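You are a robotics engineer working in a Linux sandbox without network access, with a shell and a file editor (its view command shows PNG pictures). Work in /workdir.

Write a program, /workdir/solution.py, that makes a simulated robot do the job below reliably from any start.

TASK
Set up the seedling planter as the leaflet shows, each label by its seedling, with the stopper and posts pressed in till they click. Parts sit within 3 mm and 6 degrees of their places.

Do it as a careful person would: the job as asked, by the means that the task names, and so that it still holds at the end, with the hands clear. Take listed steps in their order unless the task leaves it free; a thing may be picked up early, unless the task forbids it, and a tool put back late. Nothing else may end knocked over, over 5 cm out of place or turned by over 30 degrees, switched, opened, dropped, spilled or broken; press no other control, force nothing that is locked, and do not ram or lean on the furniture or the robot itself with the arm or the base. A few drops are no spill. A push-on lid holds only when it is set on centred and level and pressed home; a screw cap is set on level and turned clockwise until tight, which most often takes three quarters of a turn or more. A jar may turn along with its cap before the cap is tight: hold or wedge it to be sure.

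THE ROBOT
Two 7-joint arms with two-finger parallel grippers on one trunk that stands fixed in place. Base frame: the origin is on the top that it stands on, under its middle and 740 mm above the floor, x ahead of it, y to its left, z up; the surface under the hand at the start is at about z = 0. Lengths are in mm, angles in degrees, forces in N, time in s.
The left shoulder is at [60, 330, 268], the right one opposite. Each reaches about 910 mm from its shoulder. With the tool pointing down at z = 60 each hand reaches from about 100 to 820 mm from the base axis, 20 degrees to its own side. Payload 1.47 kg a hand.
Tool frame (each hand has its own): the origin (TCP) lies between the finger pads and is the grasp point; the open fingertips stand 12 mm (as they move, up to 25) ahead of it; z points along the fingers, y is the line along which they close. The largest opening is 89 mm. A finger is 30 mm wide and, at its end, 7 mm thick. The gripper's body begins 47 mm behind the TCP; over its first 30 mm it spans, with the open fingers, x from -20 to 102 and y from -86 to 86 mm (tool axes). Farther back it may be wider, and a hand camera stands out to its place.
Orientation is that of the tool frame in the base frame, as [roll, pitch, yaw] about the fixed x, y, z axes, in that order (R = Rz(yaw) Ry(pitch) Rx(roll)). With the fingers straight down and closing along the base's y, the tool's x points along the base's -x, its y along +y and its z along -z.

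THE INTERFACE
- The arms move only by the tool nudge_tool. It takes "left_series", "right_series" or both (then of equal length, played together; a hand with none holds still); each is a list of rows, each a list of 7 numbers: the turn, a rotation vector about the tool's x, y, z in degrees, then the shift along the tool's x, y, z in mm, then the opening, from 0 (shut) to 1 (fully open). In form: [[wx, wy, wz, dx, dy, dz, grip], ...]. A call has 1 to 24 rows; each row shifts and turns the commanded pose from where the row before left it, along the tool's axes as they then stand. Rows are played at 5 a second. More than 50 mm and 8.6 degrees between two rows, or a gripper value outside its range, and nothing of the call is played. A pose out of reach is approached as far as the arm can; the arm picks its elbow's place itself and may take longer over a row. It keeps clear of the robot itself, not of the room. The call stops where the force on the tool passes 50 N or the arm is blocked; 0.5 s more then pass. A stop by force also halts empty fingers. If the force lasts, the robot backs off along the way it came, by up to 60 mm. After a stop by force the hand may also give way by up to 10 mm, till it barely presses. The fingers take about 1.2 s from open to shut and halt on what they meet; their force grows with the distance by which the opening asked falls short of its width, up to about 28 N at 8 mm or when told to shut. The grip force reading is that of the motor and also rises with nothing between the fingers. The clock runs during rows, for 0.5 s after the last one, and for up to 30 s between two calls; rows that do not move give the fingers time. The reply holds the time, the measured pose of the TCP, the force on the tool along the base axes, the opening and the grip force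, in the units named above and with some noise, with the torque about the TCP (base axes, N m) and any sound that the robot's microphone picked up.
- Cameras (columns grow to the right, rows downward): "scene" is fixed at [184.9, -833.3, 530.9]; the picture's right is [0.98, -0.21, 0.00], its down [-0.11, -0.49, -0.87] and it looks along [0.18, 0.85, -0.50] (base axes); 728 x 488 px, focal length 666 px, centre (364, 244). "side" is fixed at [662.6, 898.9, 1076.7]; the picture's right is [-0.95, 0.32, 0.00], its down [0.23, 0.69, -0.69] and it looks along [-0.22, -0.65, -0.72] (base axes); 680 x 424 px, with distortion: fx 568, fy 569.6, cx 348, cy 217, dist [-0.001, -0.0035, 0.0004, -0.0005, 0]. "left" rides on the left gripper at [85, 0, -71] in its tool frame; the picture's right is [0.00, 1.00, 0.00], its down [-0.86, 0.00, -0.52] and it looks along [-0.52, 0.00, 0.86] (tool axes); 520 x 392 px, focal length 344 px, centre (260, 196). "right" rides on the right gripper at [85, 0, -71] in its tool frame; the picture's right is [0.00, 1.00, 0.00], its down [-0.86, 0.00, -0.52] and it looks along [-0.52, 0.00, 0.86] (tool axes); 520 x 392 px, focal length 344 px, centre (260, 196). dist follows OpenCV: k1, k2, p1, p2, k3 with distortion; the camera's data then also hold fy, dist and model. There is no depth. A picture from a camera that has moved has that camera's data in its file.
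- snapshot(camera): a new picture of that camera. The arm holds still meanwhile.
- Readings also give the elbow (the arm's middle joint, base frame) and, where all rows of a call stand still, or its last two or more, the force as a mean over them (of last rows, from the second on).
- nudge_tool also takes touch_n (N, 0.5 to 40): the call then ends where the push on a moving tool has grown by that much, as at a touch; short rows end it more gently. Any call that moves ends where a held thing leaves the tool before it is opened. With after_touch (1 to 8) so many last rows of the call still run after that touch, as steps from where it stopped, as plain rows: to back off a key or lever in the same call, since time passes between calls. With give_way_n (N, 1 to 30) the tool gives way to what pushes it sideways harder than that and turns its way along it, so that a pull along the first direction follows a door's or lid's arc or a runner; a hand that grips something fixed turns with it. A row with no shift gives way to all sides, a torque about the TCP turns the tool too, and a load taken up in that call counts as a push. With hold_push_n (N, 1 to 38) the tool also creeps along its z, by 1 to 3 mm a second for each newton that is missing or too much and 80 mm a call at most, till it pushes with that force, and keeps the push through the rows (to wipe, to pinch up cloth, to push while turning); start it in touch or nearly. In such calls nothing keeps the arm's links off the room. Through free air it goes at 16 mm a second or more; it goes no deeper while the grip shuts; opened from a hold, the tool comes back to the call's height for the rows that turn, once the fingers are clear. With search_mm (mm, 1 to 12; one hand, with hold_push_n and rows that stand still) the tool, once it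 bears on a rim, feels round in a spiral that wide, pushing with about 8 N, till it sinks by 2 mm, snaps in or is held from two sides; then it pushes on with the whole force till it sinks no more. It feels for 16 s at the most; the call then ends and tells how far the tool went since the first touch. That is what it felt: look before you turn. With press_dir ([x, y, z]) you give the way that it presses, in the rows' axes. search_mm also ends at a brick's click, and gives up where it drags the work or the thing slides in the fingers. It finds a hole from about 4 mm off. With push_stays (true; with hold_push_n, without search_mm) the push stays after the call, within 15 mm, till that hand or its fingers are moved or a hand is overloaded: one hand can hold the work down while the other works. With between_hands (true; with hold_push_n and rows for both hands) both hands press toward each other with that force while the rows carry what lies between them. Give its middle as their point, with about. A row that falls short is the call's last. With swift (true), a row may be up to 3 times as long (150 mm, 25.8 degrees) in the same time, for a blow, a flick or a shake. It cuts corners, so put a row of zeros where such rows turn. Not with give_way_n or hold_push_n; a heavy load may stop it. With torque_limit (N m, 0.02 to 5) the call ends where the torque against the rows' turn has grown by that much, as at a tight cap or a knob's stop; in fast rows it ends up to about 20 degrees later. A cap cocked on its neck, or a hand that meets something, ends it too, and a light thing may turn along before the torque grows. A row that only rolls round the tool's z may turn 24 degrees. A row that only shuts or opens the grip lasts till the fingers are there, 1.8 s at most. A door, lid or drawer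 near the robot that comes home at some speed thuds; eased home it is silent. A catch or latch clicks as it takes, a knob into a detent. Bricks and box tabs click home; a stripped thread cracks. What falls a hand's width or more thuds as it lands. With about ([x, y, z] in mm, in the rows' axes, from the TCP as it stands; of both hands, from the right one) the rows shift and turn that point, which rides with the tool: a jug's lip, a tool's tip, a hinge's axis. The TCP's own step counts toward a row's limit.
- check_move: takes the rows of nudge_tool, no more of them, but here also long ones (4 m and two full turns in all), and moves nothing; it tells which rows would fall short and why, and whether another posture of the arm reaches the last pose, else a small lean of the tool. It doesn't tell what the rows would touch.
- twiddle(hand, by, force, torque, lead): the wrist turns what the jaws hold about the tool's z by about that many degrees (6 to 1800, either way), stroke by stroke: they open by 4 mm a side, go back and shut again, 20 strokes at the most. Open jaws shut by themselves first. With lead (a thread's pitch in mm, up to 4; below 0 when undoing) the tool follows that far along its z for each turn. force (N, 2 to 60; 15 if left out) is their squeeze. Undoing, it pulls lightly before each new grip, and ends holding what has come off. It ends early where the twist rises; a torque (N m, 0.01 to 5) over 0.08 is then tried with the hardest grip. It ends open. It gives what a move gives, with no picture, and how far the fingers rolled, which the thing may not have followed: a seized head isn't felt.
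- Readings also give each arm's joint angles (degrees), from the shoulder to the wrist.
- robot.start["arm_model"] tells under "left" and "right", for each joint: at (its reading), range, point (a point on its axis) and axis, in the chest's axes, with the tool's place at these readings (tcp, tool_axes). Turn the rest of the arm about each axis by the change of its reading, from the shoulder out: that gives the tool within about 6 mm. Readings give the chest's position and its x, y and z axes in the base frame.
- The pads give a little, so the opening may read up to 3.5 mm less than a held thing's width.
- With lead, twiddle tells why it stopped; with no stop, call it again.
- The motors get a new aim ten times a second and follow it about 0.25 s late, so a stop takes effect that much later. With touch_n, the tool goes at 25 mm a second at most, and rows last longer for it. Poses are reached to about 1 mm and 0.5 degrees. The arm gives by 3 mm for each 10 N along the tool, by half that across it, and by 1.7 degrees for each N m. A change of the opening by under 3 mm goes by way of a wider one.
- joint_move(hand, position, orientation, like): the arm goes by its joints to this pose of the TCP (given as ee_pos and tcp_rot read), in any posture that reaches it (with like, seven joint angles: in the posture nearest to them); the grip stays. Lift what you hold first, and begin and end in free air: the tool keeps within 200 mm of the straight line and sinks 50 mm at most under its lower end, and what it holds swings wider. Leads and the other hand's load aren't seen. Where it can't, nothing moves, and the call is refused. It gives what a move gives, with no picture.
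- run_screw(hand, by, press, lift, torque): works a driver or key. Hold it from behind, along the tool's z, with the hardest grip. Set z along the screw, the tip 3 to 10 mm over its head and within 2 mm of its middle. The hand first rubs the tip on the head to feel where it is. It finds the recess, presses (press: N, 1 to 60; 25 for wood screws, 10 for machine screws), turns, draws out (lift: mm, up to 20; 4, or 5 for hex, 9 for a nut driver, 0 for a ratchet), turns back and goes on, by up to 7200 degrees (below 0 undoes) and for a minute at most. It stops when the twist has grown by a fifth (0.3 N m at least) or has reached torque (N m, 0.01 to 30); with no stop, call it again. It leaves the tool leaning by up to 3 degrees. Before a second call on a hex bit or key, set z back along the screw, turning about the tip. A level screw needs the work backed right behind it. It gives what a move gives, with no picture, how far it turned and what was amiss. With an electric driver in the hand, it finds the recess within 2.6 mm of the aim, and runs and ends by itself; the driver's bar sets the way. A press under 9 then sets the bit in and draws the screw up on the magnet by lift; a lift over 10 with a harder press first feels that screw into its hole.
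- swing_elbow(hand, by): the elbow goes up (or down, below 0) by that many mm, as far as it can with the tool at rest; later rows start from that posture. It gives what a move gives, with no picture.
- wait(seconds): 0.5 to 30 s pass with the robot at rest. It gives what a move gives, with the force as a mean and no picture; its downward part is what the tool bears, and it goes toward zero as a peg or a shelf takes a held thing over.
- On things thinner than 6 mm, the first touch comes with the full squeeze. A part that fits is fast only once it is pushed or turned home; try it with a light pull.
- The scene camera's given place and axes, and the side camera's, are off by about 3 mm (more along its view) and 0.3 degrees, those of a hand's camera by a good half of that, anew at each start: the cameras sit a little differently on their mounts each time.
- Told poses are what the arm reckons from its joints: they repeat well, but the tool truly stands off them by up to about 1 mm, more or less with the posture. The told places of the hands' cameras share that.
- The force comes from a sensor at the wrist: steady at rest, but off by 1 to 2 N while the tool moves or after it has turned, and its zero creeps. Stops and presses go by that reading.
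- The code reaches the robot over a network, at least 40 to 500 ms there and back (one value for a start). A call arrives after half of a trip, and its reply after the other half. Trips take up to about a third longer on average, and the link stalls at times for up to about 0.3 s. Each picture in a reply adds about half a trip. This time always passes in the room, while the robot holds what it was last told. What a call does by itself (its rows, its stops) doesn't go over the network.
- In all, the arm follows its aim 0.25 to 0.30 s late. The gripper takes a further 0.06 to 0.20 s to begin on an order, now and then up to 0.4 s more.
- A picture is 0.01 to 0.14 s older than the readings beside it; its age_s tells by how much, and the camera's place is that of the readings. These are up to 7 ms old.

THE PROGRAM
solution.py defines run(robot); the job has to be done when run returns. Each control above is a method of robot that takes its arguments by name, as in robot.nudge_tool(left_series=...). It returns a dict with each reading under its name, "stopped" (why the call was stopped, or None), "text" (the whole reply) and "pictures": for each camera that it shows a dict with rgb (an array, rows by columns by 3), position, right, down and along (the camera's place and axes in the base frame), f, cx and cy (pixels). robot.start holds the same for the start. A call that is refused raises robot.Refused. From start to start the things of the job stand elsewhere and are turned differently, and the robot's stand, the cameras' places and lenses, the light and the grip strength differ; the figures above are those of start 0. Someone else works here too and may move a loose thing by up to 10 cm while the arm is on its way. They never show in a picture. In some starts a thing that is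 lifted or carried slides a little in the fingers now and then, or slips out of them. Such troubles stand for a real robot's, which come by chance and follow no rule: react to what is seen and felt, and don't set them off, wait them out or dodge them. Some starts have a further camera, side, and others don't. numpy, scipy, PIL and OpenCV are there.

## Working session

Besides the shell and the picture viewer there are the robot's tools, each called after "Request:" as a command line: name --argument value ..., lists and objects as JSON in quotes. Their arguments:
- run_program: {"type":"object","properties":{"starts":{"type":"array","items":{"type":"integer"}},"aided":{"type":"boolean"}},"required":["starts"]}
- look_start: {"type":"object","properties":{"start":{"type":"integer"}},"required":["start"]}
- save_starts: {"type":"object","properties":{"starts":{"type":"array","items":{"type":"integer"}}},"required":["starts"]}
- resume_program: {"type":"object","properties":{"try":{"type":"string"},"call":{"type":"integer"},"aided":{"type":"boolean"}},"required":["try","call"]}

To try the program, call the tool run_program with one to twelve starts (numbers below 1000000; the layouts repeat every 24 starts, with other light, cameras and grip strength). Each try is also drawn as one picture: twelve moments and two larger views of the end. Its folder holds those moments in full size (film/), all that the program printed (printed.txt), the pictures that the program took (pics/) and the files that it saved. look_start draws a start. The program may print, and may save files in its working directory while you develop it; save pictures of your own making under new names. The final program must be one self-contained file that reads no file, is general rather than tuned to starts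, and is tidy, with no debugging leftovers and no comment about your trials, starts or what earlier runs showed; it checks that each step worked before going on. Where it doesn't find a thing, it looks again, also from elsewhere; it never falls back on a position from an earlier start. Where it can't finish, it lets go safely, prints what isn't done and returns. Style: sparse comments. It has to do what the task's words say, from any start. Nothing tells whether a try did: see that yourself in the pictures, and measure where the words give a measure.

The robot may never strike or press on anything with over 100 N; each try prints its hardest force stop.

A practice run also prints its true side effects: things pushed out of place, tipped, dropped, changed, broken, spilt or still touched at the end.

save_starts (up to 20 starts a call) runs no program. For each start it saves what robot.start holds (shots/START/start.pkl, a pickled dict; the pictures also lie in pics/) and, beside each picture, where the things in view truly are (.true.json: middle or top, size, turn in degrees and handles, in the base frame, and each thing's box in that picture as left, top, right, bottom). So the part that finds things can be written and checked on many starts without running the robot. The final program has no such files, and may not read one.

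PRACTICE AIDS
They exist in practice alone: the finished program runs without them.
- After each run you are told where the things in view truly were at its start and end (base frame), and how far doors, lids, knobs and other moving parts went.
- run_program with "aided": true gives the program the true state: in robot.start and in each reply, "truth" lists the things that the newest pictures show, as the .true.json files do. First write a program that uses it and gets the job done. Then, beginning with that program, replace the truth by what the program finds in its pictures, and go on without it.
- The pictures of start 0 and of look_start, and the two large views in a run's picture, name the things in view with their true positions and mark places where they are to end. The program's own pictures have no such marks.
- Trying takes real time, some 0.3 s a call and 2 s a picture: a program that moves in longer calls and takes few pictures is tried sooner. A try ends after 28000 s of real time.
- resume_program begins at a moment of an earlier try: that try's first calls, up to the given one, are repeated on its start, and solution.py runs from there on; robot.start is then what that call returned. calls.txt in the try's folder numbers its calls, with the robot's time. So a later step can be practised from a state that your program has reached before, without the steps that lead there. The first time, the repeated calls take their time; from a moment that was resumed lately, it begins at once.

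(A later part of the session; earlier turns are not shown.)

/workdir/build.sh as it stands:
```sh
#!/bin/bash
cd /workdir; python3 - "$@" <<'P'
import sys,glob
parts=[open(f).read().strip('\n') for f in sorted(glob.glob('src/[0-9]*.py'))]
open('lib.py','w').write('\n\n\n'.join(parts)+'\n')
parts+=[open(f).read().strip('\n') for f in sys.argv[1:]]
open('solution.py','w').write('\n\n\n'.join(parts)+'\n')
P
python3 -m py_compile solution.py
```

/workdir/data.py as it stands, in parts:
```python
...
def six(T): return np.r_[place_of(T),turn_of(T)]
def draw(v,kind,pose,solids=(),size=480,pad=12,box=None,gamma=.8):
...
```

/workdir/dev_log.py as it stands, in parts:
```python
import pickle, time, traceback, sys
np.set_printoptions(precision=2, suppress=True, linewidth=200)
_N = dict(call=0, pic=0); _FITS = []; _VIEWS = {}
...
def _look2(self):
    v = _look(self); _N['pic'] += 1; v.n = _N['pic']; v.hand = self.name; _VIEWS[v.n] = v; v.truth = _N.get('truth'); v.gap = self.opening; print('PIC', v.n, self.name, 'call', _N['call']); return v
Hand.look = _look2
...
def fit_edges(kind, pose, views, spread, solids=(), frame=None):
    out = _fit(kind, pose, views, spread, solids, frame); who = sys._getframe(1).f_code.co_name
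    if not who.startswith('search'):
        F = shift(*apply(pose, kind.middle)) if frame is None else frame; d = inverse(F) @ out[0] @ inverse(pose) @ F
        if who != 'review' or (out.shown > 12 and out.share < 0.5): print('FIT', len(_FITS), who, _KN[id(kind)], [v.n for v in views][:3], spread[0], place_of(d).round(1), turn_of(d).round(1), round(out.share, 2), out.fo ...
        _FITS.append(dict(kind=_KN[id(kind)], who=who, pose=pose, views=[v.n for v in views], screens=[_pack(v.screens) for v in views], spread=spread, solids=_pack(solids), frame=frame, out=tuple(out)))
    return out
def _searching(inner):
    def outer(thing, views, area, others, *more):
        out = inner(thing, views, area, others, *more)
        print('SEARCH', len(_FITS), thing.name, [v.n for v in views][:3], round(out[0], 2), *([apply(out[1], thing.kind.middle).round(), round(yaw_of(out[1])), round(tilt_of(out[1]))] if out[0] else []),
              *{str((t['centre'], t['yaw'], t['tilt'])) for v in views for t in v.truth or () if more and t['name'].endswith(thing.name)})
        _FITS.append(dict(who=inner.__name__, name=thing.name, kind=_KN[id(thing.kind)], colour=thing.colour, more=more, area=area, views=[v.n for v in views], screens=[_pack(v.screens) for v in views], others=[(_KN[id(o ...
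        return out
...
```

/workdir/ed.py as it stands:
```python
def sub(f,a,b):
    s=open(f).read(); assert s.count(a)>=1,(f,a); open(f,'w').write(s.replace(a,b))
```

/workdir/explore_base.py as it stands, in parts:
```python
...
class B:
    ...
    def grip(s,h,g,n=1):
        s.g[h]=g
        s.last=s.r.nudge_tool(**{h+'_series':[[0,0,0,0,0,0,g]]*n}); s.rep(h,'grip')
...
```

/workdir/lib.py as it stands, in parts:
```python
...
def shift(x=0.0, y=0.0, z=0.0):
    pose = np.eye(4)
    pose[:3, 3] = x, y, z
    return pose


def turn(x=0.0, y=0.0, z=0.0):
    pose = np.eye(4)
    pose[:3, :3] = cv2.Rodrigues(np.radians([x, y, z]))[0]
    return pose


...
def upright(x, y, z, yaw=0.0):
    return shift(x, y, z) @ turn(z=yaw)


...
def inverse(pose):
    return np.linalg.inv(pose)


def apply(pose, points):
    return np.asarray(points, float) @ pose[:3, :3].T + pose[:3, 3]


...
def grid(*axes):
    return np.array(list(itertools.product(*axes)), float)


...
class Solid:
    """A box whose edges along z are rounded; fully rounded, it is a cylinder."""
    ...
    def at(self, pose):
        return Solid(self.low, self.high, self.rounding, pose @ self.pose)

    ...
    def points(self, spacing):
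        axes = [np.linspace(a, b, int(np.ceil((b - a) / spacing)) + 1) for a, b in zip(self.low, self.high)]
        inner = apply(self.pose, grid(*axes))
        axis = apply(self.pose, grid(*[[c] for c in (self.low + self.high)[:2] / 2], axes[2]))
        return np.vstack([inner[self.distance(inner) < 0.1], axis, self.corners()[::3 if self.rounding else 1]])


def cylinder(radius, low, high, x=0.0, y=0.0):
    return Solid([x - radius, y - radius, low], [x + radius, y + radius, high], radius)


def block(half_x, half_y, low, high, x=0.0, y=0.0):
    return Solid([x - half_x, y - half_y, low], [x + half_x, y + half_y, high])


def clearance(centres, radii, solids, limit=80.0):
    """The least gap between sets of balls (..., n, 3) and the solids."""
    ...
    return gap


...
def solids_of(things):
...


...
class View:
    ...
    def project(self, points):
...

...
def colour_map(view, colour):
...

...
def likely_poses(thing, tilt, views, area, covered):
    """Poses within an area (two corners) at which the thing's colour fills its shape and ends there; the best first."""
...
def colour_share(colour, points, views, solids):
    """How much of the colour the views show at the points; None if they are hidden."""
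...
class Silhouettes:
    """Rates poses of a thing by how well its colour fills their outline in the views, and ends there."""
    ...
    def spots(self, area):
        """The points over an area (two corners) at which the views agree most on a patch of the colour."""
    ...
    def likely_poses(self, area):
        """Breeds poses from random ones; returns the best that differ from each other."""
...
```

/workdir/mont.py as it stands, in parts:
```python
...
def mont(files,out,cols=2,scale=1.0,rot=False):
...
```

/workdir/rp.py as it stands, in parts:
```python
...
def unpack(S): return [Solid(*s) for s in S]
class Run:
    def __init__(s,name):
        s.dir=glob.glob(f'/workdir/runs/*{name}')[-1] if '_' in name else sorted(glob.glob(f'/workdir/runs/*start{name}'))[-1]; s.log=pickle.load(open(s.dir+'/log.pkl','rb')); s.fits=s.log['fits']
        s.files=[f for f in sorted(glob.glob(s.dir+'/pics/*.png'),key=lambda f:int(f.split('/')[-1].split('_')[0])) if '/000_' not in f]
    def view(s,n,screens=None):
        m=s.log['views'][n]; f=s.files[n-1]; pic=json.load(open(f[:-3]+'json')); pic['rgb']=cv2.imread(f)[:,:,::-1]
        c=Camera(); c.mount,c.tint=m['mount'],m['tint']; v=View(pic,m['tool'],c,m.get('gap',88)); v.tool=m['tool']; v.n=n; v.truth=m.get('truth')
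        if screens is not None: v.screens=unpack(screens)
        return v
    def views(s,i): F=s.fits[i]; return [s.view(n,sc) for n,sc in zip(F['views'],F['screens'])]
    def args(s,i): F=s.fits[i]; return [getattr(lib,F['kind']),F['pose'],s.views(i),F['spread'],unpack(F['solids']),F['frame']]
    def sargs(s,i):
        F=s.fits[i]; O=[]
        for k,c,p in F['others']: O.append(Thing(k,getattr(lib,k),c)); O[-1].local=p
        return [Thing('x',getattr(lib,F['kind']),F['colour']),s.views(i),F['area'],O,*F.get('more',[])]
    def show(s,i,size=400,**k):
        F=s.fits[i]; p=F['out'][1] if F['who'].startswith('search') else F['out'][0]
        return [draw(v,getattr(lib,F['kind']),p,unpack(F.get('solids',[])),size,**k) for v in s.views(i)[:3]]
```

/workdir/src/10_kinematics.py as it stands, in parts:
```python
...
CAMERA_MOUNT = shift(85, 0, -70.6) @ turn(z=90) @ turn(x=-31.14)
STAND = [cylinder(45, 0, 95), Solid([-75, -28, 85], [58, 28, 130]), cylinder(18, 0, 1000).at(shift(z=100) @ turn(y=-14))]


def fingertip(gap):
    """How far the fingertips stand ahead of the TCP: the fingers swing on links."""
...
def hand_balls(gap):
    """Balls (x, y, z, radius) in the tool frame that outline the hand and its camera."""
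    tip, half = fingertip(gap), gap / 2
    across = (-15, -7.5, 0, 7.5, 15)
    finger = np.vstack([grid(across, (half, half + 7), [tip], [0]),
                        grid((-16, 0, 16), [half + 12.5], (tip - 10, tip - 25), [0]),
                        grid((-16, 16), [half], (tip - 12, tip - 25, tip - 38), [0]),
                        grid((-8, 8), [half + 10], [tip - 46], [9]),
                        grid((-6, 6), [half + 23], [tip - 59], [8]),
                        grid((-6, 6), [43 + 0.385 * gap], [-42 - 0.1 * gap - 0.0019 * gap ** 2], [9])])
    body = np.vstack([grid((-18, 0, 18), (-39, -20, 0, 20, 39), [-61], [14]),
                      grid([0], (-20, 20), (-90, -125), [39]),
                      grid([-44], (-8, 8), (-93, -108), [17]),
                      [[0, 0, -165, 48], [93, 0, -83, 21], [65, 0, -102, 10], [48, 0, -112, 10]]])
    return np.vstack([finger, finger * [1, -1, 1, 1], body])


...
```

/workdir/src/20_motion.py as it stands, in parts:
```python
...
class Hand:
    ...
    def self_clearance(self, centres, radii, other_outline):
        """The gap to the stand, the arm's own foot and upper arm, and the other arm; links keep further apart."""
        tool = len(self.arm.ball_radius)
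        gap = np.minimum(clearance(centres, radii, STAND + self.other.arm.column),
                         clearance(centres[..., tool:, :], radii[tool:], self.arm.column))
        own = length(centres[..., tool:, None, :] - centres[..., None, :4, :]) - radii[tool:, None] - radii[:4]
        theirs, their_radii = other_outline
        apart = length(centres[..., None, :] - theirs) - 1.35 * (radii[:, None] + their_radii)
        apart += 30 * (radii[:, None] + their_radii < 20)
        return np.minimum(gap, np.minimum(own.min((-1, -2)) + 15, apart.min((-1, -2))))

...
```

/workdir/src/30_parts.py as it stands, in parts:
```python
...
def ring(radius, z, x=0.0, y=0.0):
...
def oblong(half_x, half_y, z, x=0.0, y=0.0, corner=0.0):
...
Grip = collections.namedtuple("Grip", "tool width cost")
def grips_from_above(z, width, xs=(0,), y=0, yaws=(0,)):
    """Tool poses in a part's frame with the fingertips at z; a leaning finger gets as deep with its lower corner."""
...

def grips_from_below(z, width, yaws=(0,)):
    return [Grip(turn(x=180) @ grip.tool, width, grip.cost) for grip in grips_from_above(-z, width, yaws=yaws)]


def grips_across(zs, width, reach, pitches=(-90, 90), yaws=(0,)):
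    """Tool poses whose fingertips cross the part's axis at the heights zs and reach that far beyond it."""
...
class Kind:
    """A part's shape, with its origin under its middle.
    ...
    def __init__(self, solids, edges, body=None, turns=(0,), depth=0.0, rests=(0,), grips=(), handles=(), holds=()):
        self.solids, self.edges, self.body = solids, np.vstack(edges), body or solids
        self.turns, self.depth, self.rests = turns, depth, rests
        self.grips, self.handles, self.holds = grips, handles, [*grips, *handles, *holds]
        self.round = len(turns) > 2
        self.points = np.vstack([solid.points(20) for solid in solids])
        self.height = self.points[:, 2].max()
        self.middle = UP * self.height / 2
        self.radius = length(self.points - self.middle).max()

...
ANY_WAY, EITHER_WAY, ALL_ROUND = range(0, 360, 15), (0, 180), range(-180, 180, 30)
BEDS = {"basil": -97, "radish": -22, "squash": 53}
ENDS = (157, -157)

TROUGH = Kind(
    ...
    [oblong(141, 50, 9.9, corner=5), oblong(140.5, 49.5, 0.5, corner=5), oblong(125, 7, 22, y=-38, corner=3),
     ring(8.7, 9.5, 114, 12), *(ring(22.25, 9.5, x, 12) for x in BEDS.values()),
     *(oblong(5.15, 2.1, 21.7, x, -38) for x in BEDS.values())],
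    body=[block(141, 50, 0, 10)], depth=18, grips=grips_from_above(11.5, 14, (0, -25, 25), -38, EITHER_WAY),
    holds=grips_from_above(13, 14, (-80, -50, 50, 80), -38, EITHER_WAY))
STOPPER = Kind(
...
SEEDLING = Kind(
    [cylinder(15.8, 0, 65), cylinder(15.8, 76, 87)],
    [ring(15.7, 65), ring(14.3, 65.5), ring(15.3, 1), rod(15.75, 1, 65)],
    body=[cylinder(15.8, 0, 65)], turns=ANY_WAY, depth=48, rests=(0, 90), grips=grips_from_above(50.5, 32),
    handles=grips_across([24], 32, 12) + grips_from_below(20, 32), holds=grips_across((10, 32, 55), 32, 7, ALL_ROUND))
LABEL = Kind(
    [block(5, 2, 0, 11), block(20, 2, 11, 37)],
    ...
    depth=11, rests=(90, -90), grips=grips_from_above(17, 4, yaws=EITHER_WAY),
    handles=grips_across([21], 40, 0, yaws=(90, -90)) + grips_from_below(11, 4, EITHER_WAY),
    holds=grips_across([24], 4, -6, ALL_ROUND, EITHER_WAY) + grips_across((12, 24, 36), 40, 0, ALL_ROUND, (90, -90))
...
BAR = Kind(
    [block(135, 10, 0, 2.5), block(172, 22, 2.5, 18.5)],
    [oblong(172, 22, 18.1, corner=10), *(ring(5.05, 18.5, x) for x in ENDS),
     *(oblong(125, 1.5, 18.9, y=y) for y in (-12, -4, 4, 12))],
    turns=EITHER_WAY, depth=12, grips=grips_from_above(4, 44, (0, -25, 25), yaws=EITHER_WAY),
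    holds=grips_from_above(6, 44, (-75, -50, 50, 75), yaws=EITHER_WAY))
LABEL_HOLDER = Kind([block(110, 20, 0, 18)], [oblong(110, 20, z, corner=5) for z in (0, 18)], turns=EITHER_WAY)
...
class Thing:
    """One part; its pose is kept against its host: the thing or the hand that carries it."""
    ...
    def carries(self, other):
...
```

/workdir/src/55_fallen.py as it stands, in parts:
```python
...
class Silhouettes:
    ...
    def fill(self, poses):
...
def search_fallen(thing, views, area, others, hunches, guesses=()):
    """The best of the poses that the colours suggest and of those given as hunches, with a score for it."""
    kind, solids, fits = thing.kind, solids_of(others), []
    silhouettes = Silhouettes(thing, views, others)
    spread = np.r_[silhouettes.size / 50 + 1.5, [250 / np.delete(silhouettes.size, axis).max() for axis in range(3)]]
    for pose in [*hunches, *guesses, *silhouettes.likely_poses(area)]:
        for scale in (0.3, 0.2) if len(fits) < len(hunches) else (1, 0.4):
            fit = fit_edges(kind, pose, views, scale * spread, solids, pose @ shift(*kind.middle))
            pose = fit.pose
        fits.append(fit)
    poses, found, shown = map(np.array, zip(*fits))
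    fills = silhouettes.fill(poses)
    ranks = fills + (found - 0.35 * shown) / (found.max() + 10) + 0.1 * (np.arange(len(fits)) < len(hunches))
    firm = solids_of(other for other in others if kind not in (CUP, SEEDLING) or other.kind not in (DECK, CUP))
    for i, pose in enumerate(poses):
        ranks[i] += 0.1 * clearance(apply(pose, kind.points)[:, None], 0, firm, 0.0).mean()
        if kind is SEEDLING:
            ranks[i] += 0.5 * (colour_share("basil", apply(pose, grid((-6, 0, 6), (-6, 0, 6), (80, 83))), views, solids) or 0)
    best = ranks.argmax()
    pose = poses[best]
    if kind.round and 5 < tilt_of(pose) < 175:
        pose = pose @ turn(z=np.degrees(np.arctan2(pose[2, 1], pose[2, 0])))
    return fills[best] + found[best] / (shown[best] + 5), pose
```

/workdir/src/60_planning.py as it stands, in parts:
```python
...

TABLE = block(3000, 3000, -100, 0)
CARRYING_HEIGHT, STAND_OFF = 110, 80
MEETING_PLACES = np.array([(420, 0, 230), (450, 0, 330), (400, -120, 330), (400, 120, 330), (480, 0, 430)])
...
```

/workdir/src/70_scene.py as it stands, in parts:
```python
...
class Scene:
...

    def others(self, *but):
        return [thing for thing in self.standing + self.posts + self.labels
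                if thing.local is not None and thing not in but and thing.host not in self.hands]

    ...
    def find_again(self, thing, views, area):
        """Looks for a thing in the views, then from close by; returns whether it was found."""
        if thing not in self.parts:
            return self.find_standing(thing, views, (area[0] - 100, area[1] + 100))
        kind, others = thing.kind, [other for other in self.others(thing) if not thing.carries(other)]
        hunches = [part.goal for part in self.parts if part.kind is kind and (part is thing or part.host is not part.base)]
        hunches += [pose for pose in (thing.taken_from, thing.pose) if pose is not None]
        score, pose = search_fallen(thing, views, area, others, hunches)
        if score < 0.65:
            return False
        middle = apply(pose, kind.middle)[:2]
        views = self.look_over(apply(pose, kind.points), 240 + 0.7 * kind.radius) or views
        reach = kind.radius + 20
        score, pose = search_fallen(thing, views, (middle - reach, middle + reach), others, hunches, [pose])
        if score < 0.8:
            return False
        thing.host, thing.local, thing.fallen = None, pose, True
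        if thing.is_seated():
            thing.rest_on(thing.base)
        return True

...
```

```bash
cd /workdir && cp -r src src_bak6 && cat ed.py
cat > e1.py <<'E'
from ed import sub
sub('src/10_kinematics.py','''STAND = [cylinder(45, 0, 95), Solid([-75, -28, 85], [58, 28, 130]), cylinder(18, 0, 1000).at(shift(z=100) @ turn(y=-14))]
''','''STAND = [cylinder(45, 0, 95), Solid([-75, -28, 85], [58, 28, 130]),
         cylinder(18, 0, 1000).at(shift(z=100) @ turn(y=-14))]
TABLE, WALL = block(3000, 3000, -100, 0), Solid([820, -1000, 0], [1100, 1000, 1000])
''')
sub('src/10_kinematics.py',"grid(across, (half, half + 7), [tip], [0])","grid(across, (half, half + 3.5, half + 7), [tip], [0])")
sub('src/60_planning.py',"TABLE = block(3000, 3000, -100, 0)\n","")
sub('src/20_motion.py','''"""The gap to the stand, the arm's own foot and upper arm, and the other arm; links keep further apart."""''','''"""The gap to the wall, the stand, the arm's own foot and upper arm, and (with a margin) the other arm."""''')
sub('src/20_motion.py',"STAND + self.other.arm.column),","[WALL, *STAND, *self.other.arm.column]),")
sub('src/30_parts.py','''def grips_from_below(z, width, yaws=(0,)):
    return [Grip(turn(x=180) @ grip.tool, width, grip.cost) for grip in grips_from_above(-z, width, yaws=yaws)]
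''','''def rolled(angle, grips):
    return [grip._replace(tool=turn(x=angle) @ grip.tool) for grip in grips]


def grips_from_below(z, width, xs=(0,), y=0, yaws=(0,)):
    return rolled(180, grips_from_above(-z, width, xs, -y, yaws))
''')
sub('src/30_parts.py',"grips_from_below(11, 4, EITHER_WAY)","grips_from_below(11, 4, yaws=EITHER_WAY)")
sub('src/30_parts.py',"ENDS = (157, -157)\n","ENDS, OFF_CENTRE = (157, -157), (-45, 45)\n")
sub('src/30_parts.py','''    body=[block(141, 50, 0, 10)], depth=18, grips=grips_from_above(11.5, 14, (0, -25, 25), -38, EITHER_WAY),
''','''    body=[block(141, 50, 0, 10)], depth=18, rests=(0, 188),
    grips=grips_from_above(11.5, 14, (0, -25, 25), -38, EITHER_WAY),
    handles=grips_from_below(8.5, 45.5, [BEDS["radish"]], -27.25, EITHER_WAY)
    + rolled(90, grips_from_above(25, 22, OFF_CENTRE, 11, EITHER_WAY))
    + rolled(-90, grips_from_above(25, 10, [15], -5, EITHER_WAY)),
''')
sub('src/30_parts.py','''    turns=EITHER_WAY, depth=12, grips=grips_from_above(4, 44, (0, -25, 25), yaws=EITHER_WAY),
''','''    turns=EITHER_WAY, depth=12, rests=(0, 180, 90), grips=grips_from_above(4, 44, (0, -25, 25), yaws=EITHER_WAY),
    handles=grips_from_below(16, 44, OFF_CENTRE, 0, EITHER_WAY)
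    + rolled(90, grips_from_above(11, 16, OFF_CENTRE, 10.5, EITHER_WAY)),
''')
sub('src/30_parts.py',"grips_from_below(20, 32), holds=grips_across((10, 32, 55), 32, 7, ALL_ROUND))","grips_from_below(20, 32),\n    holds=grips_across((10, 32, 55), 32, 7, ALL_ROUND) + grips_across([32], 32, 3))")
E
python3 e1.py; ./build.sh dev_log.py; cat > t_a.py <<'E'
from rp import *
ims=[]
r=Run('017_start116'); ims+=r.show(360,600,pad=10)
r=Run('017_start115'); ims+=[cv2.resize(r.view(n).rgb[90:390,100:400,::-1],(600,600),interpolation=cv2.INTER_CUBIC).clip(0,255) for n in (119,120,121)]
mont(ims,'v/a.png',3)
E
./py t_a.py
```

```text
def sub(f,a,b):
    s=open(f).read(); assert s.count(a)>=1,(f,a); open(f,'w').write(s.replace(a,b))
```

View /workdir/v/a.png

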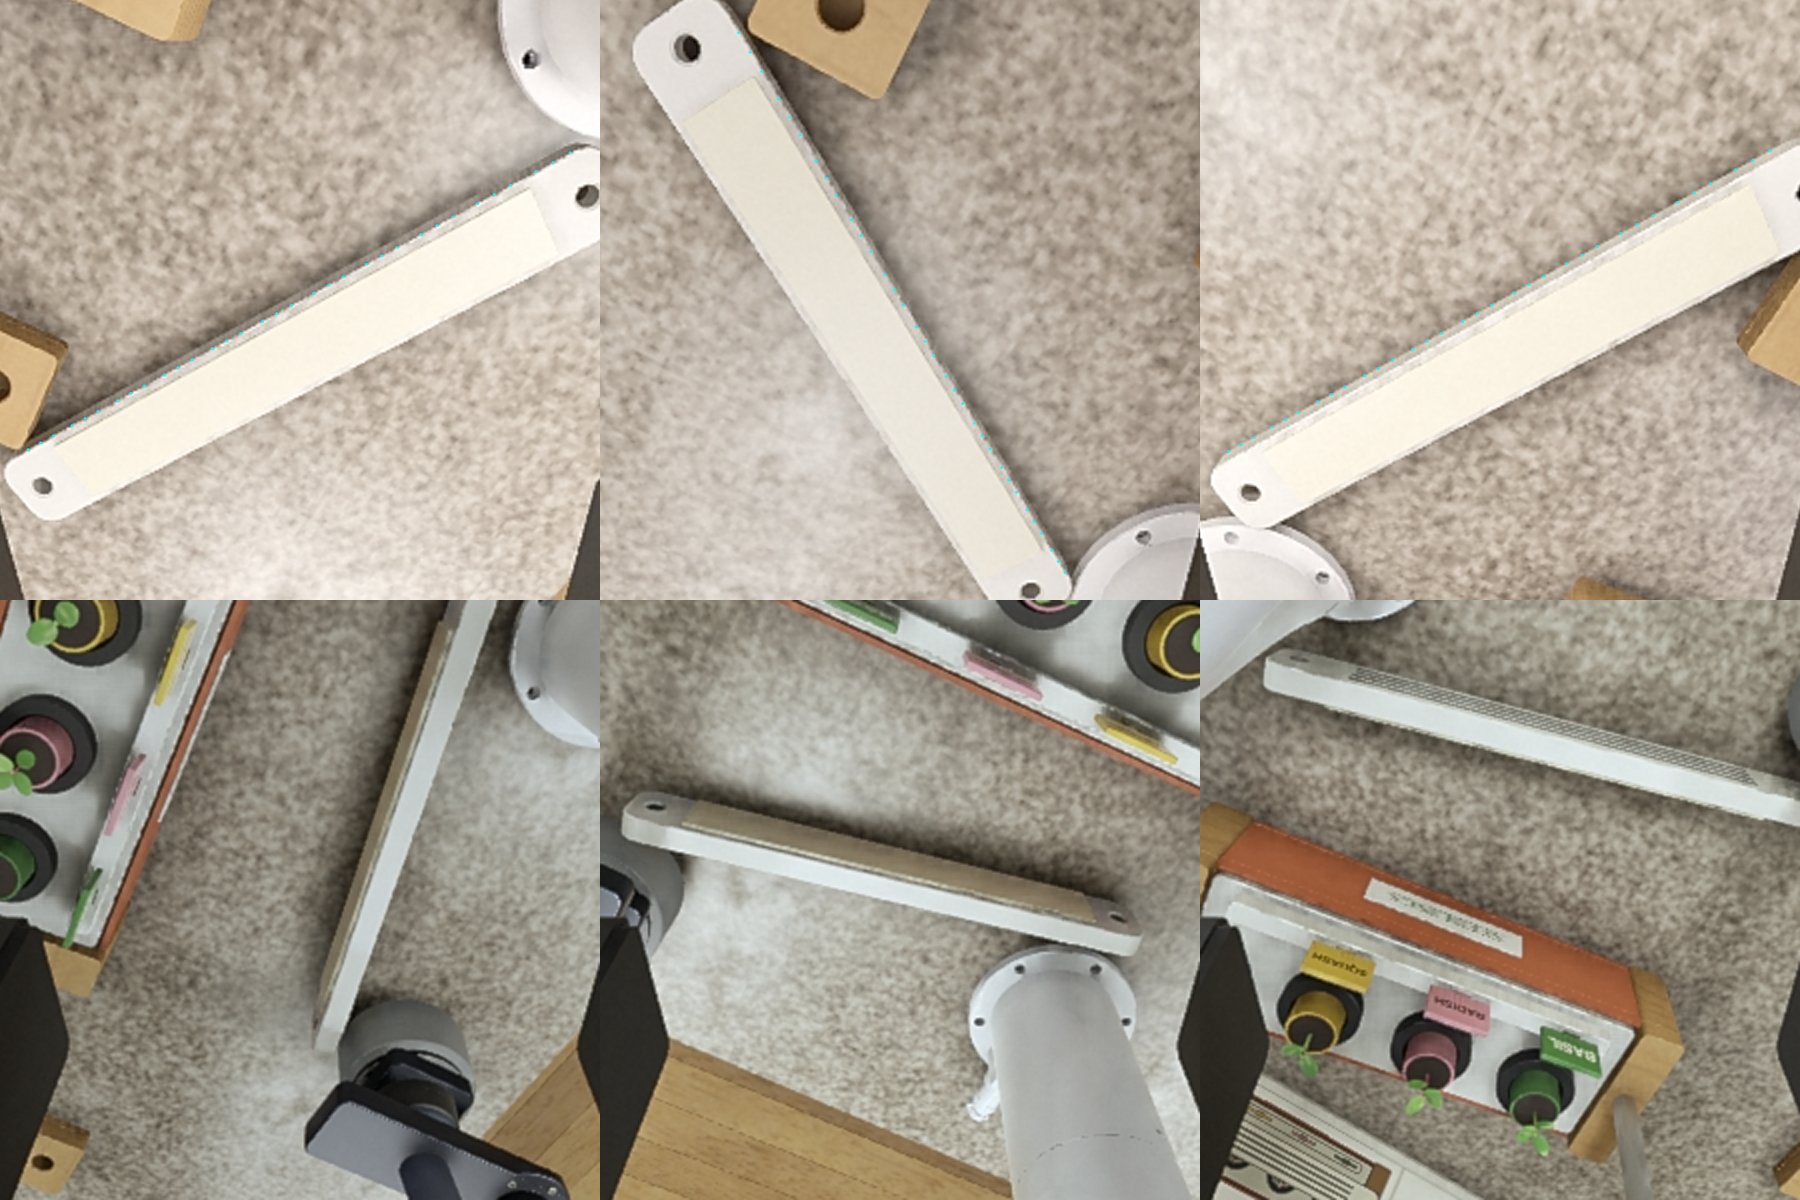

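```bash
cd /workdir && cat > e2.py <<'E'
from ed import sub
sub('src/30_parts.py','''    [block(135, 10, 0, 2.5), block(172, 22, 2.5, 18.5)],
    [oblong(172, 22, 18.1, corner=10), *(ring(5.05, 18.5, x) for x in ENDS),
''','''    [block(135, 18, 0, 2.5), block(172, 22, 2.5, 18.5)],
    [*(oblong(172, 22, z, corner=10) for z in (2.9, 18.1)), *(ring(5.05, z, x) for x in ENDS for z in (2.5, 18.5)),
''')
sub('src/30_parts.py','''     ring(8.7, 9.5, 114, 12), *(ring(22.25, 9.5, x, 12) for x in BEDS.values()),
''','''     *(ring(8.7, z, 114, 12) for z in (0, 9.5)), *(ring(22.25, z, x, 12) for x in BEDS.values() for z in (0, 9.5)),
''')
E
python3 e2.py; ./build.sh dev_log.py; cat > t_a.py <<'E'
from rp import *
import collections
D=collections.defaultdict(list); ims=[]
for s in range(96,108):
    r=Run('016_start%d'%s)
    for i,F in enumerate(r.fits):
        if F['kind'] in('BAR','DECK') and 'spread' in F:
            o=fit_edges(*r.args(i)); d=six(inverse(F['out'][0])@o.pose)
            D[F['kind'],F['who'],F['spread'][0]].append([*d,o.share,F['out'][1]/max(F['out'][2],1)])
            if s==96 and F['who']in('measure','check') and len(ims)<30: ims.append((F['kind'],draw(r.views(i)[0],getattr(lib,F['kind']),o.pose,unpack(F['solids']),800)))
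for k,v in D.items(): v=np.array(v); print(k,len(v),v.mean(0),v[:,:6].std(0),v[:,6:].min(0))
mont([[m for k,m in ims if k=='DECK'][0],[m for k,m in ims if k=='BAR'][0]],'v/a.png',2)
E
./py t_a.py
```

```text
('DECK', 'measure', 2) 264 [-0.   -0.    0.   -0.   -0.    0.    0.91  0.91] [0. 0. 0. 0. 0. 0.] [0.05 0.05]
('DECK', '<genexpr>', 0.6) 18 [-0.    0.    0.   -0.    0.   -0.    0.73  0.73] [0. 0. 0. 0. 0. 0.] [0.08 0.08]
('DECK', '<genexpr>', 2) 18 [-0.   -0.    0.   -0.    0.   -0.    0.84  0.84] [0. 0. 0. 0. 0. 0.] [0.13 0.13]
('DECK', 'check', 0.8) 13 [-0.   -0.   -0.    0.    0.    0.    0.93  0.93] [0. 0. 0. 0. 0. 0.] [0.88 0.88]
('BAR', 'measure', 2) 22 [-0.01 -0.    0.   -0.    0.    0.    1.    1.  ] [0.03 0.01 0.01 0.   0.   0.  ] [0.95 0.98]
('BAR', '<genexpr>', 0.6) 34 [-0.   -0.   -0.   -0.   -0.   -0.    0.97  0.97] [0. 0. 0. 0. 0. 0.] [0.85 0.85]
('BAR', '<genexpr>', 2) 34 [ 0.   -0.   -0.   -0.    0.   -0.    0.97  0.97] [0. 0. 0. 0. 0. 0.] [0.85 0.85]
('BAR', 'check', 0.8) 11 [ 0.01  0.02 -0.02  0.04 -0.01 -0.    0.97  0.97] [0.03 0.06 0.07 0.14 0.02 0.  ] [0.93 0.93]
('DECK', 'review', 1) 16 [ 0.  -0.  -0.  -0.   0.   0.   0.7  0.7] [0. 0. 0. 0. 0. 0.] [0. 0.]
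('BAR', 'review', 1) 18 [-0.   -0.    0.01 -0.    0.   -0.    0.78  0.79] [0.01 0.01 0.01 0.   0.   0.  ] [0. 0.]
('DECK', 'measure', 1.0) 4 [ 0.   -0.    0.   -0.   -0.    0.    0.84  0.84] [0. 0. 0. 0. 0. 0.] [0.79 0.79]
('DECK', 'measure', 8) 2 [ 0.    0.   -0.    0.   -0.   -0.    0.21  0.21] [0. 0. 0. 0. 0. 0.] [0.05 0.05]
```

View /workdir/v/a.png

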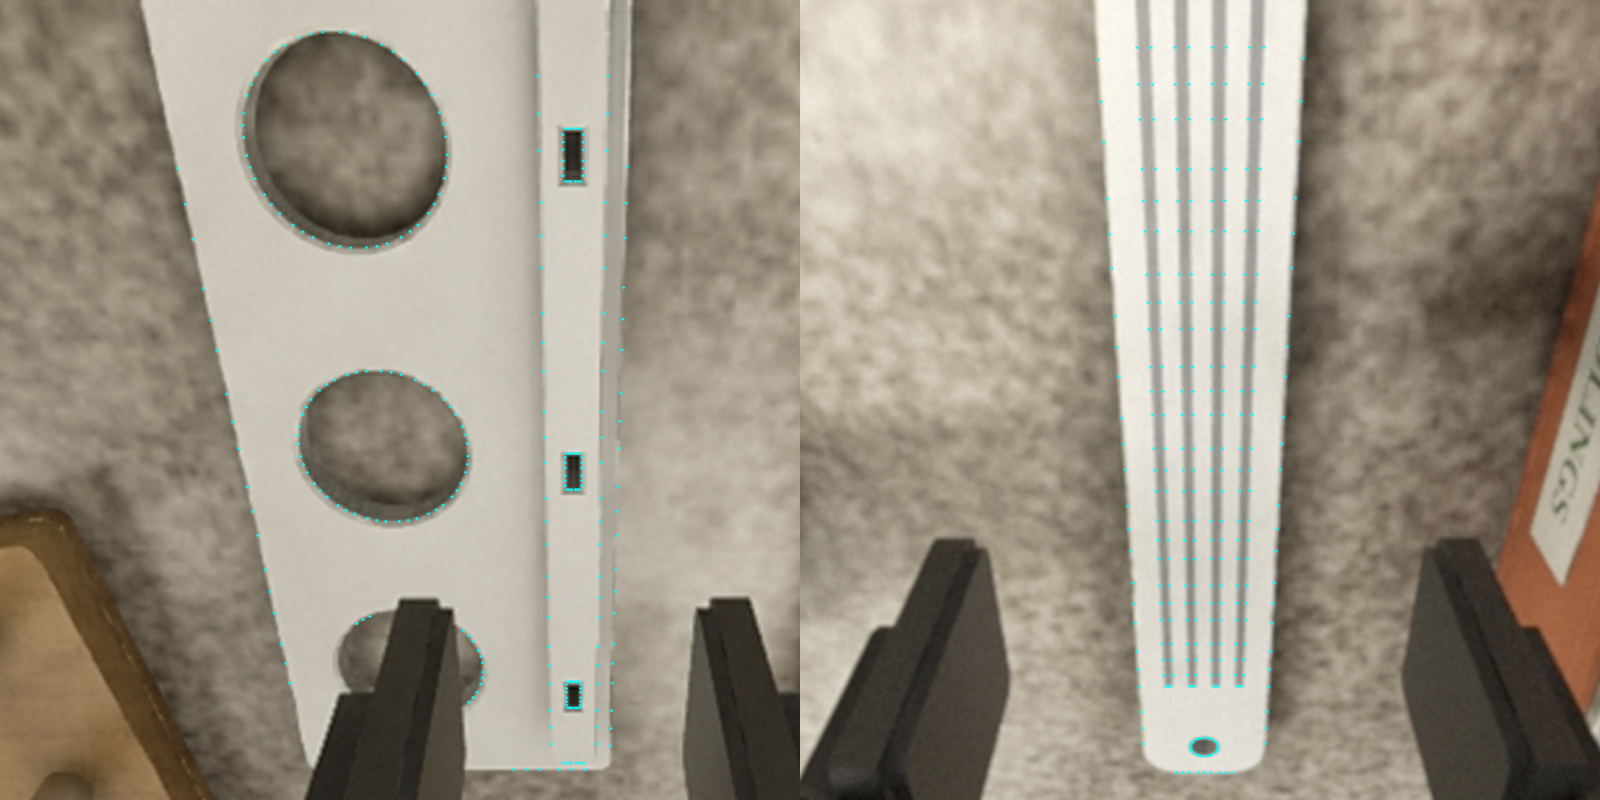

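```bash
cd /workdir && cat > e3.py <<'E'
from ed import sub
sub('src/30_parts.py',"self.solids, self.edges, self.body = solids, np.vstack(edges), body or solids","self.solids, self.edges, self.body = solids, edges and np.vstack(edges), body or solids")
sub('src/70_scene.py','''
    def others(self, *but):''','''        self.fixtures = Thing("wall and arms", Kind([WALL, *hands[0].arm.column, *hands[1].arm.column], []), "white")
        self.fixtures.local = np.eye(4)

    def others(self, *but):''')
sub('src/70_scene.py','''        kind, others = thing.kind, [other for other in self.others(thing) if not thing.carries(other)]
''','''        kind, others = thing.kind, [self.fixtures, *(other for other in self.others(thing) if not thing.carries(other))]
''')
sub('src/55_fallen.py','''    fills = silhouettes.fill(poses)
''','''    points = np.array([apply(pose, kind.points) for pose in poses])
    afloat = (clearance(points, 0, [TABLE, *STAND, *solids]) - 10).clip(0)
    fills = silhouettes.fill(poses) - 0.01 * afloat
''')
sub('src/55_fallen.py','''    for i, pose in enumerate(poses):
        ranks[i] += 0.1 * clearance(apply(pose, kind.points)[:, None], 0, firm, 0.0).mean()
        if kind is SEEDLING:
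            ranks[i] += 0.5 * (colour_share("basil", apply(pose, grid((-6, 0, 6), (-6, 0, 6), (80, 83))), views, solids) or 0)
''','''    ranks += 0.1 * clearance(points[:, :, None], 0, firm, 0.0).mean(1)
    if kind is SEEDLING:
        leaves = grid((-6, 0, 6), (-6, 0, 6), (80, 83))
        ranks += [0.5 * (colour_share("basil", apply(pose, leaves), views, solids) or 0) for pose in poses]
''')
sub('dev_log.py',"_VIEWS[v.n] = v; v.truth = _N.get('truth'); v.gap = self.opening;","_VIEWS[v.n] = types.SimpleNamespace(hand=self.name, tool=v.tool, camera=v.camera, truth=_N.get('truth'), gap=self.opening); v.truth = _N.get('truth');")
sub('dev_log.py',"import pickle, time,","import types, pickle, time,")
sub('dev_log.py',"for o in others], out=out)","for o in others if id(o.kind) in _KN], out=out)")
sub('rp.py',"        return [Thing('x'","""        if F['who']=='search_fallen': O.append(FIX)
        return [Thing('x'""")
sub('rp.py',"class Run:","""FIX=Thing('f',Kind([WALL]+[s for y in(330,-330) for s in(cylinder(66,0,12,60,y),cylinder(50,0,268,60,y),block(25,25,0,50,-15,y))],[]),'white'); FIX.local=np.eye(4)
class Run:""")
E
python3 e3.py; ./build.sh dev_log.py; ./py t_fall.py 017_start111 236 246 250 252 254 258 259 196 197;  ./py t_fall.py 017_start119 154 155 237 238; ./py t_fall.py 017_start116 359 360;  ./py t_fall.py 017_start115 263; cat t_plan.py t_meet.py
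```

```text
236 post 0.5 [330.9 605.7 124.8] -109 9 3s ([592.0, 116.0, 8.0], -175.0, 90) ([329.0, 601.0, 95.0], -91.0, 9)
246 post 0.33 [118.1 840.6  48.7] 35 119 2s ([334.0, 597.0, 95.0], -83.0, 9) ([592.0, 116.0, 8.0], -175.0, 90)
250 post 0.41 [340.6 602.5 146.9] -141 171 2s ([334.0, 597.0, 95.0], -83.0, 9) ([592.0, 116.0, 8.0], -175.0, 90)
252 post 0.3 [411.4  36.5 154.1] -78 0 2s ([334.0, 597.0, 95.0], -83.0, 9) ([592.0, 116.0, 8.0], -175.0, 90)
254 post 0.59 [684.   26.7 110.8] 153 123 2s ([334.0, 597.0, 95.0], -83.0, 9) ([592.0, 116.0, 8.0], -175.0, 90)
258 post 0.0 [324.9 589.2  94.9] 3 0 2s ([334.0, 597.0, 95.0], -83.0, 9) ([592.0, 116.0, 8.0], -175.0, 90)
259 post 0.0 [324.9 589.2  94.9] 3 0 2s ([334.0, 597.0, 95.0], -83.0, 9) ([592.0, 116.0, 8.0], -175.0, 90)
196 post 1.12 [594.2 116.6   8.9] -85 90 3s ([592.0, 116.0, 8.0], -175.0, 90) ([329.0, 601.0, 95.0], -91.0, 9)
197 post 1.11 [594.6 116.7   9.8] 96 92 3s ([592.0, 116.0, 8.0], -175.0, 90) ([329.0, 601.0, 95.0], -91.0, 9)
154 squash seedling 0.79 [ 210.4 -129.5   64.4] 125 22 2s ([218.0, -138.0, 107.0], -97.0, 8)
155 squash seedling 0.93 [ 208.9 -129.6   61.4] 130 24 2s ([218.0, -138.0, 107.0], -97.0, 8)
237 post 0.87 [279.2 109.9  12.1] -118 93 2s ([-280.0, -44.0, -732.0], -76.0, 90) ([276.0, 110.0, 8.0], -27.0, 90)
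238 post 0.25 [160.6  65.3 153.4] -79 0 2s ([-280.0, -44.0, -732.0], -76.0, 90) ([276.0, 110.0, 8.0], -27.0, 90)
359 light bar 1.69 [109.3 548.    8.8] 60 179 3s ([110.0, 548.0, 10.0], 60.0, 180)
360 light bar 1.74 [109.1 548.1   8.7] 60 180 3s ([110.0, 548.0, 10.0], 60.0, 180)
263 light bar 0.76 [ -54.7 -140.2   15.8] -78 164 3s ([116.0, -161.0, 22.0], -75.0, 90)
from lib import *
exec(open('dev_truth.py').read())
import pickle,tab,time,sys,types
def body(s): return Body(types.SimpleNamespace(start=pickle.load(open(f'shots/{s}/start.pkl','rb'))))
if __name__=='__main__':
 for s in range(int(sys.argv[1]),24,2):
    b=body(s); things=true_things(tab.truth(s)); out=[]; t0=time.time()
    for th,host,seat in true_steps(things):
        sol=[x for t in things if t is not th for x in t.solids()]
        p=plan_carry(b.hands,th.kind,th.pose,host.pose@seat,sol)
        out.append(th.name.split()[-1][:2]+':'+(p[0].hand.name[0]+(p[1].hand.name[0] if p[0].hand is not p[1].hand else '')+f"{p[0].cost+p[1].cost:.0f}"+(f"/{p[1].grip.cost:.0f}" if p[1].grip.cost else '') if p[1] else 'NONE'))
        th.host=host; th.local=seat
    print(s,' '.join(out),round(time.time()-t0),flush=True)
from t_plan import *
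np.set_printoptions(precision=0,suppress=True,linewidth=170)
b=body(0); things=true_things(tab.truth(0)); S=true_steps(things)
for n in (1,2,5,8,11):
  th,host,seat=S[n]; k=th.kind
  for t2,h2,s2 in S[:n]: t2.host,t2.local=h2,s2
  sol=solids_of(t for t in things if t is not th)
  for tilt in [r for r in k.rests if r]:
   for x,y in ((520,290),(300,-530)):
    th.host=None; th.local=upright(x,y,0,40)@k.resting(turn(x=tilt))@turn(z=90*k.round); t0=time.time()
    take,leave=plan_carry(b.hands,k,th.pose,host.pose@seat,sol)
    if not leave: print(th.name,tilt,y,'no',take and take.cost); continue
    g=take.hand; th.local=inverse(take.tool)@th.pose; th.host=g; g.held=th; b.reading[g.name+'_opening']=take.grip.width
    try: m=plan_meeting(g,th,[leave.grip],[TABLE.at(shift(z=90))]+sol); print(th.name[-7:],tilt,g.name[0],round(take.cost),round(leave.cost),place_of(m[0]),m[1],m[3],round(time.time()-t0))
    except NoWay: print(th.name,tilt,y,'no meeting')
    g.held=None; th.host=None
```

```bash
cd /workdir && cat > t_a.py <<'E'
from rp import *
ims=[]
for run,i,T in (('017_start115',263,upright(116,-161,22,-75)@turn(x=-90)@shift(z=-9.25)),('017_start119',155,upright(218,-138,107)@shift(z=-44)),('017_start111',236,upright(329,601,95,-20)@turn(x=-9)@shift(z=-87))):
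    r=Run(run); th,V,area,O,H,*G=r.sargs(i); S=Silhouettes(th,V,O); k=th.kind
    f=fit_edges(k,T,V,(3,3,3,4,4,1) if k is SEEDLING else (3,3,3,1,1,1),solids_of(O)); print(run,'true fill',S.fill(np.array([T,f.pose])),f.found,f.shown,apply(f.pose,k.middle))
    sp=S.spots(area); P=np.array(S.likely_poses(area)); print(np.c_[[apply(p,k.middle) for p in P],S.fill(P)][::2])
    for v,m in zip(V,S.maps):
        im=np.dstack([m[...,0]*255,m[...,0]*255,(1-m[...,1])*120]).astype(np.uint8).copy()
        for p in v.project(sp): cv2.circle(im,tuple(np.rint(p).astype(int).tolist()),0,(0,0,255))
        ims.append(im)
mont(ims,'v/a.png',3)
E
./py t_a.py
```

```text
017_start115 true fill [0.44 0.12] 170 333 [ 111.48 -162.41   19.65]
[[ -23.33 -232.51    9.53    0.73]
 [ -30.   -220.47   10.32    0.72]
 [ -31.92 -207.53   15.59    0.71]
 [ -27.52 -215.46   23.18    0.7 ]
 [ -54.69 -136.96   16.65    0.7 ]]
017_start119 true fill [0.4  0.44] 46 54 [ 218.44 -138.41  106.04]
[[ 211.58 -141.64   70.67    0.57]
 [ 211.52 -138.75   72.61    0.56]
 [ 215.7  -143.63   70.4     0.55]
 [ 212.51 -134.44   67.6     0.55]]
017_start111 true fill [0.23 0.23] 110 127 [329.32 601.27  94.92]
[[328.62 608.02 136.17   0.27]
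 [325.22 608.81 128.96   0.27]
 [330.55 610.84 146.35   0.26]
 [325.15 601.52  85.13   0.26]
 [337.83 607.8  142.5    0.26]]
```

View /workdir/v/a.png

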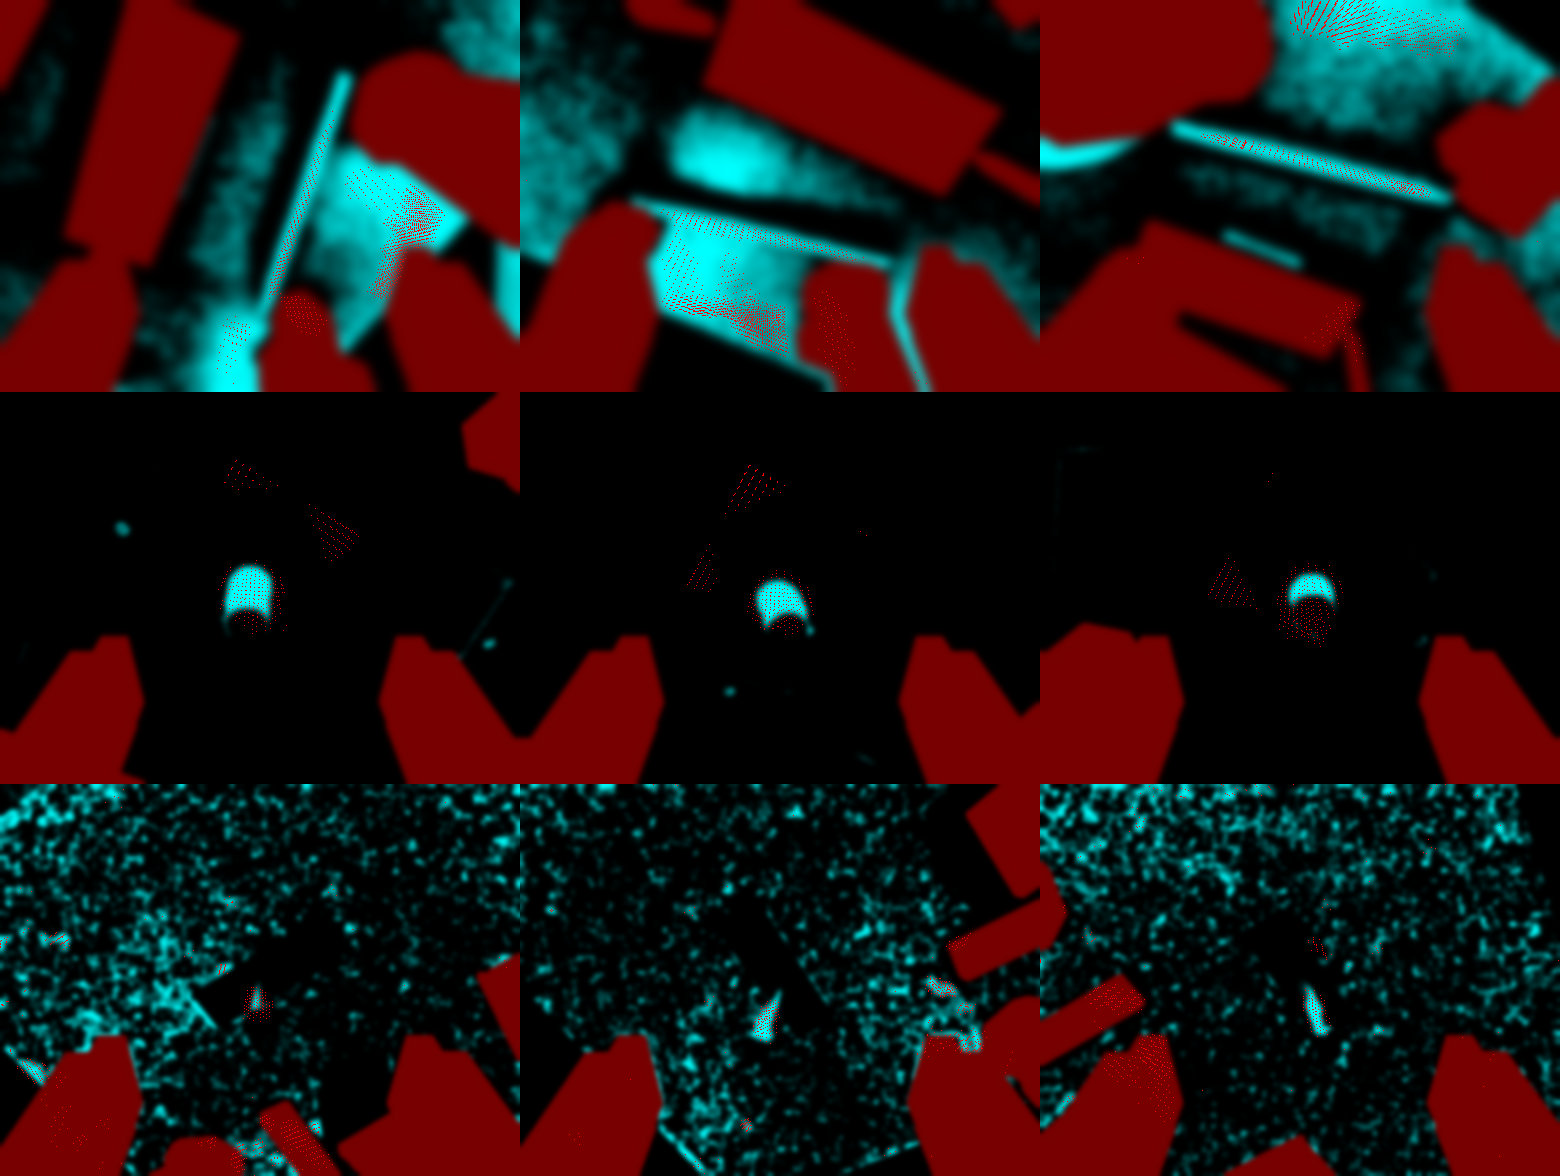

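```bash
cd /workdir && cat > t_a.py <<'E'
from rp import *
ims=[]
for run,ns in (('017_start115',(119,120,121)),('017_start116',(149,150,151)),('017_start111',(17,18,19)),('017_start118',(17,18,19))):
    r=Run(run)
    for n in ns:
        v=r.view(n); light=np.log(cv2.GaussianBlur(v.rgb,(0,0),0.8)/(v.camera.tint*v.grey[1])+0.04).mean(2)
        dy,dx=np.gradient(np.exp(light)); xx,xy,yy=(cv2.GaussianBlur(p,(0,0),2.2) for p in (dx*dx,dx*dy,dy*dy)); rough=np.sqrt(abs(xx+yy-np.hypot(xx-yy,2*xy)))
        q=rough/np.percentile(rough,60); c=colour_map(v,'white'); s=np.interp(q,(0.5,0.9),(1,0))
        ims.append((np.dstack([c*s,c*s,c])*255).astype(np.uint8))
mont(ims,'v/a.png',3)
E
./py t_a.py
```

```text
(no output)
```

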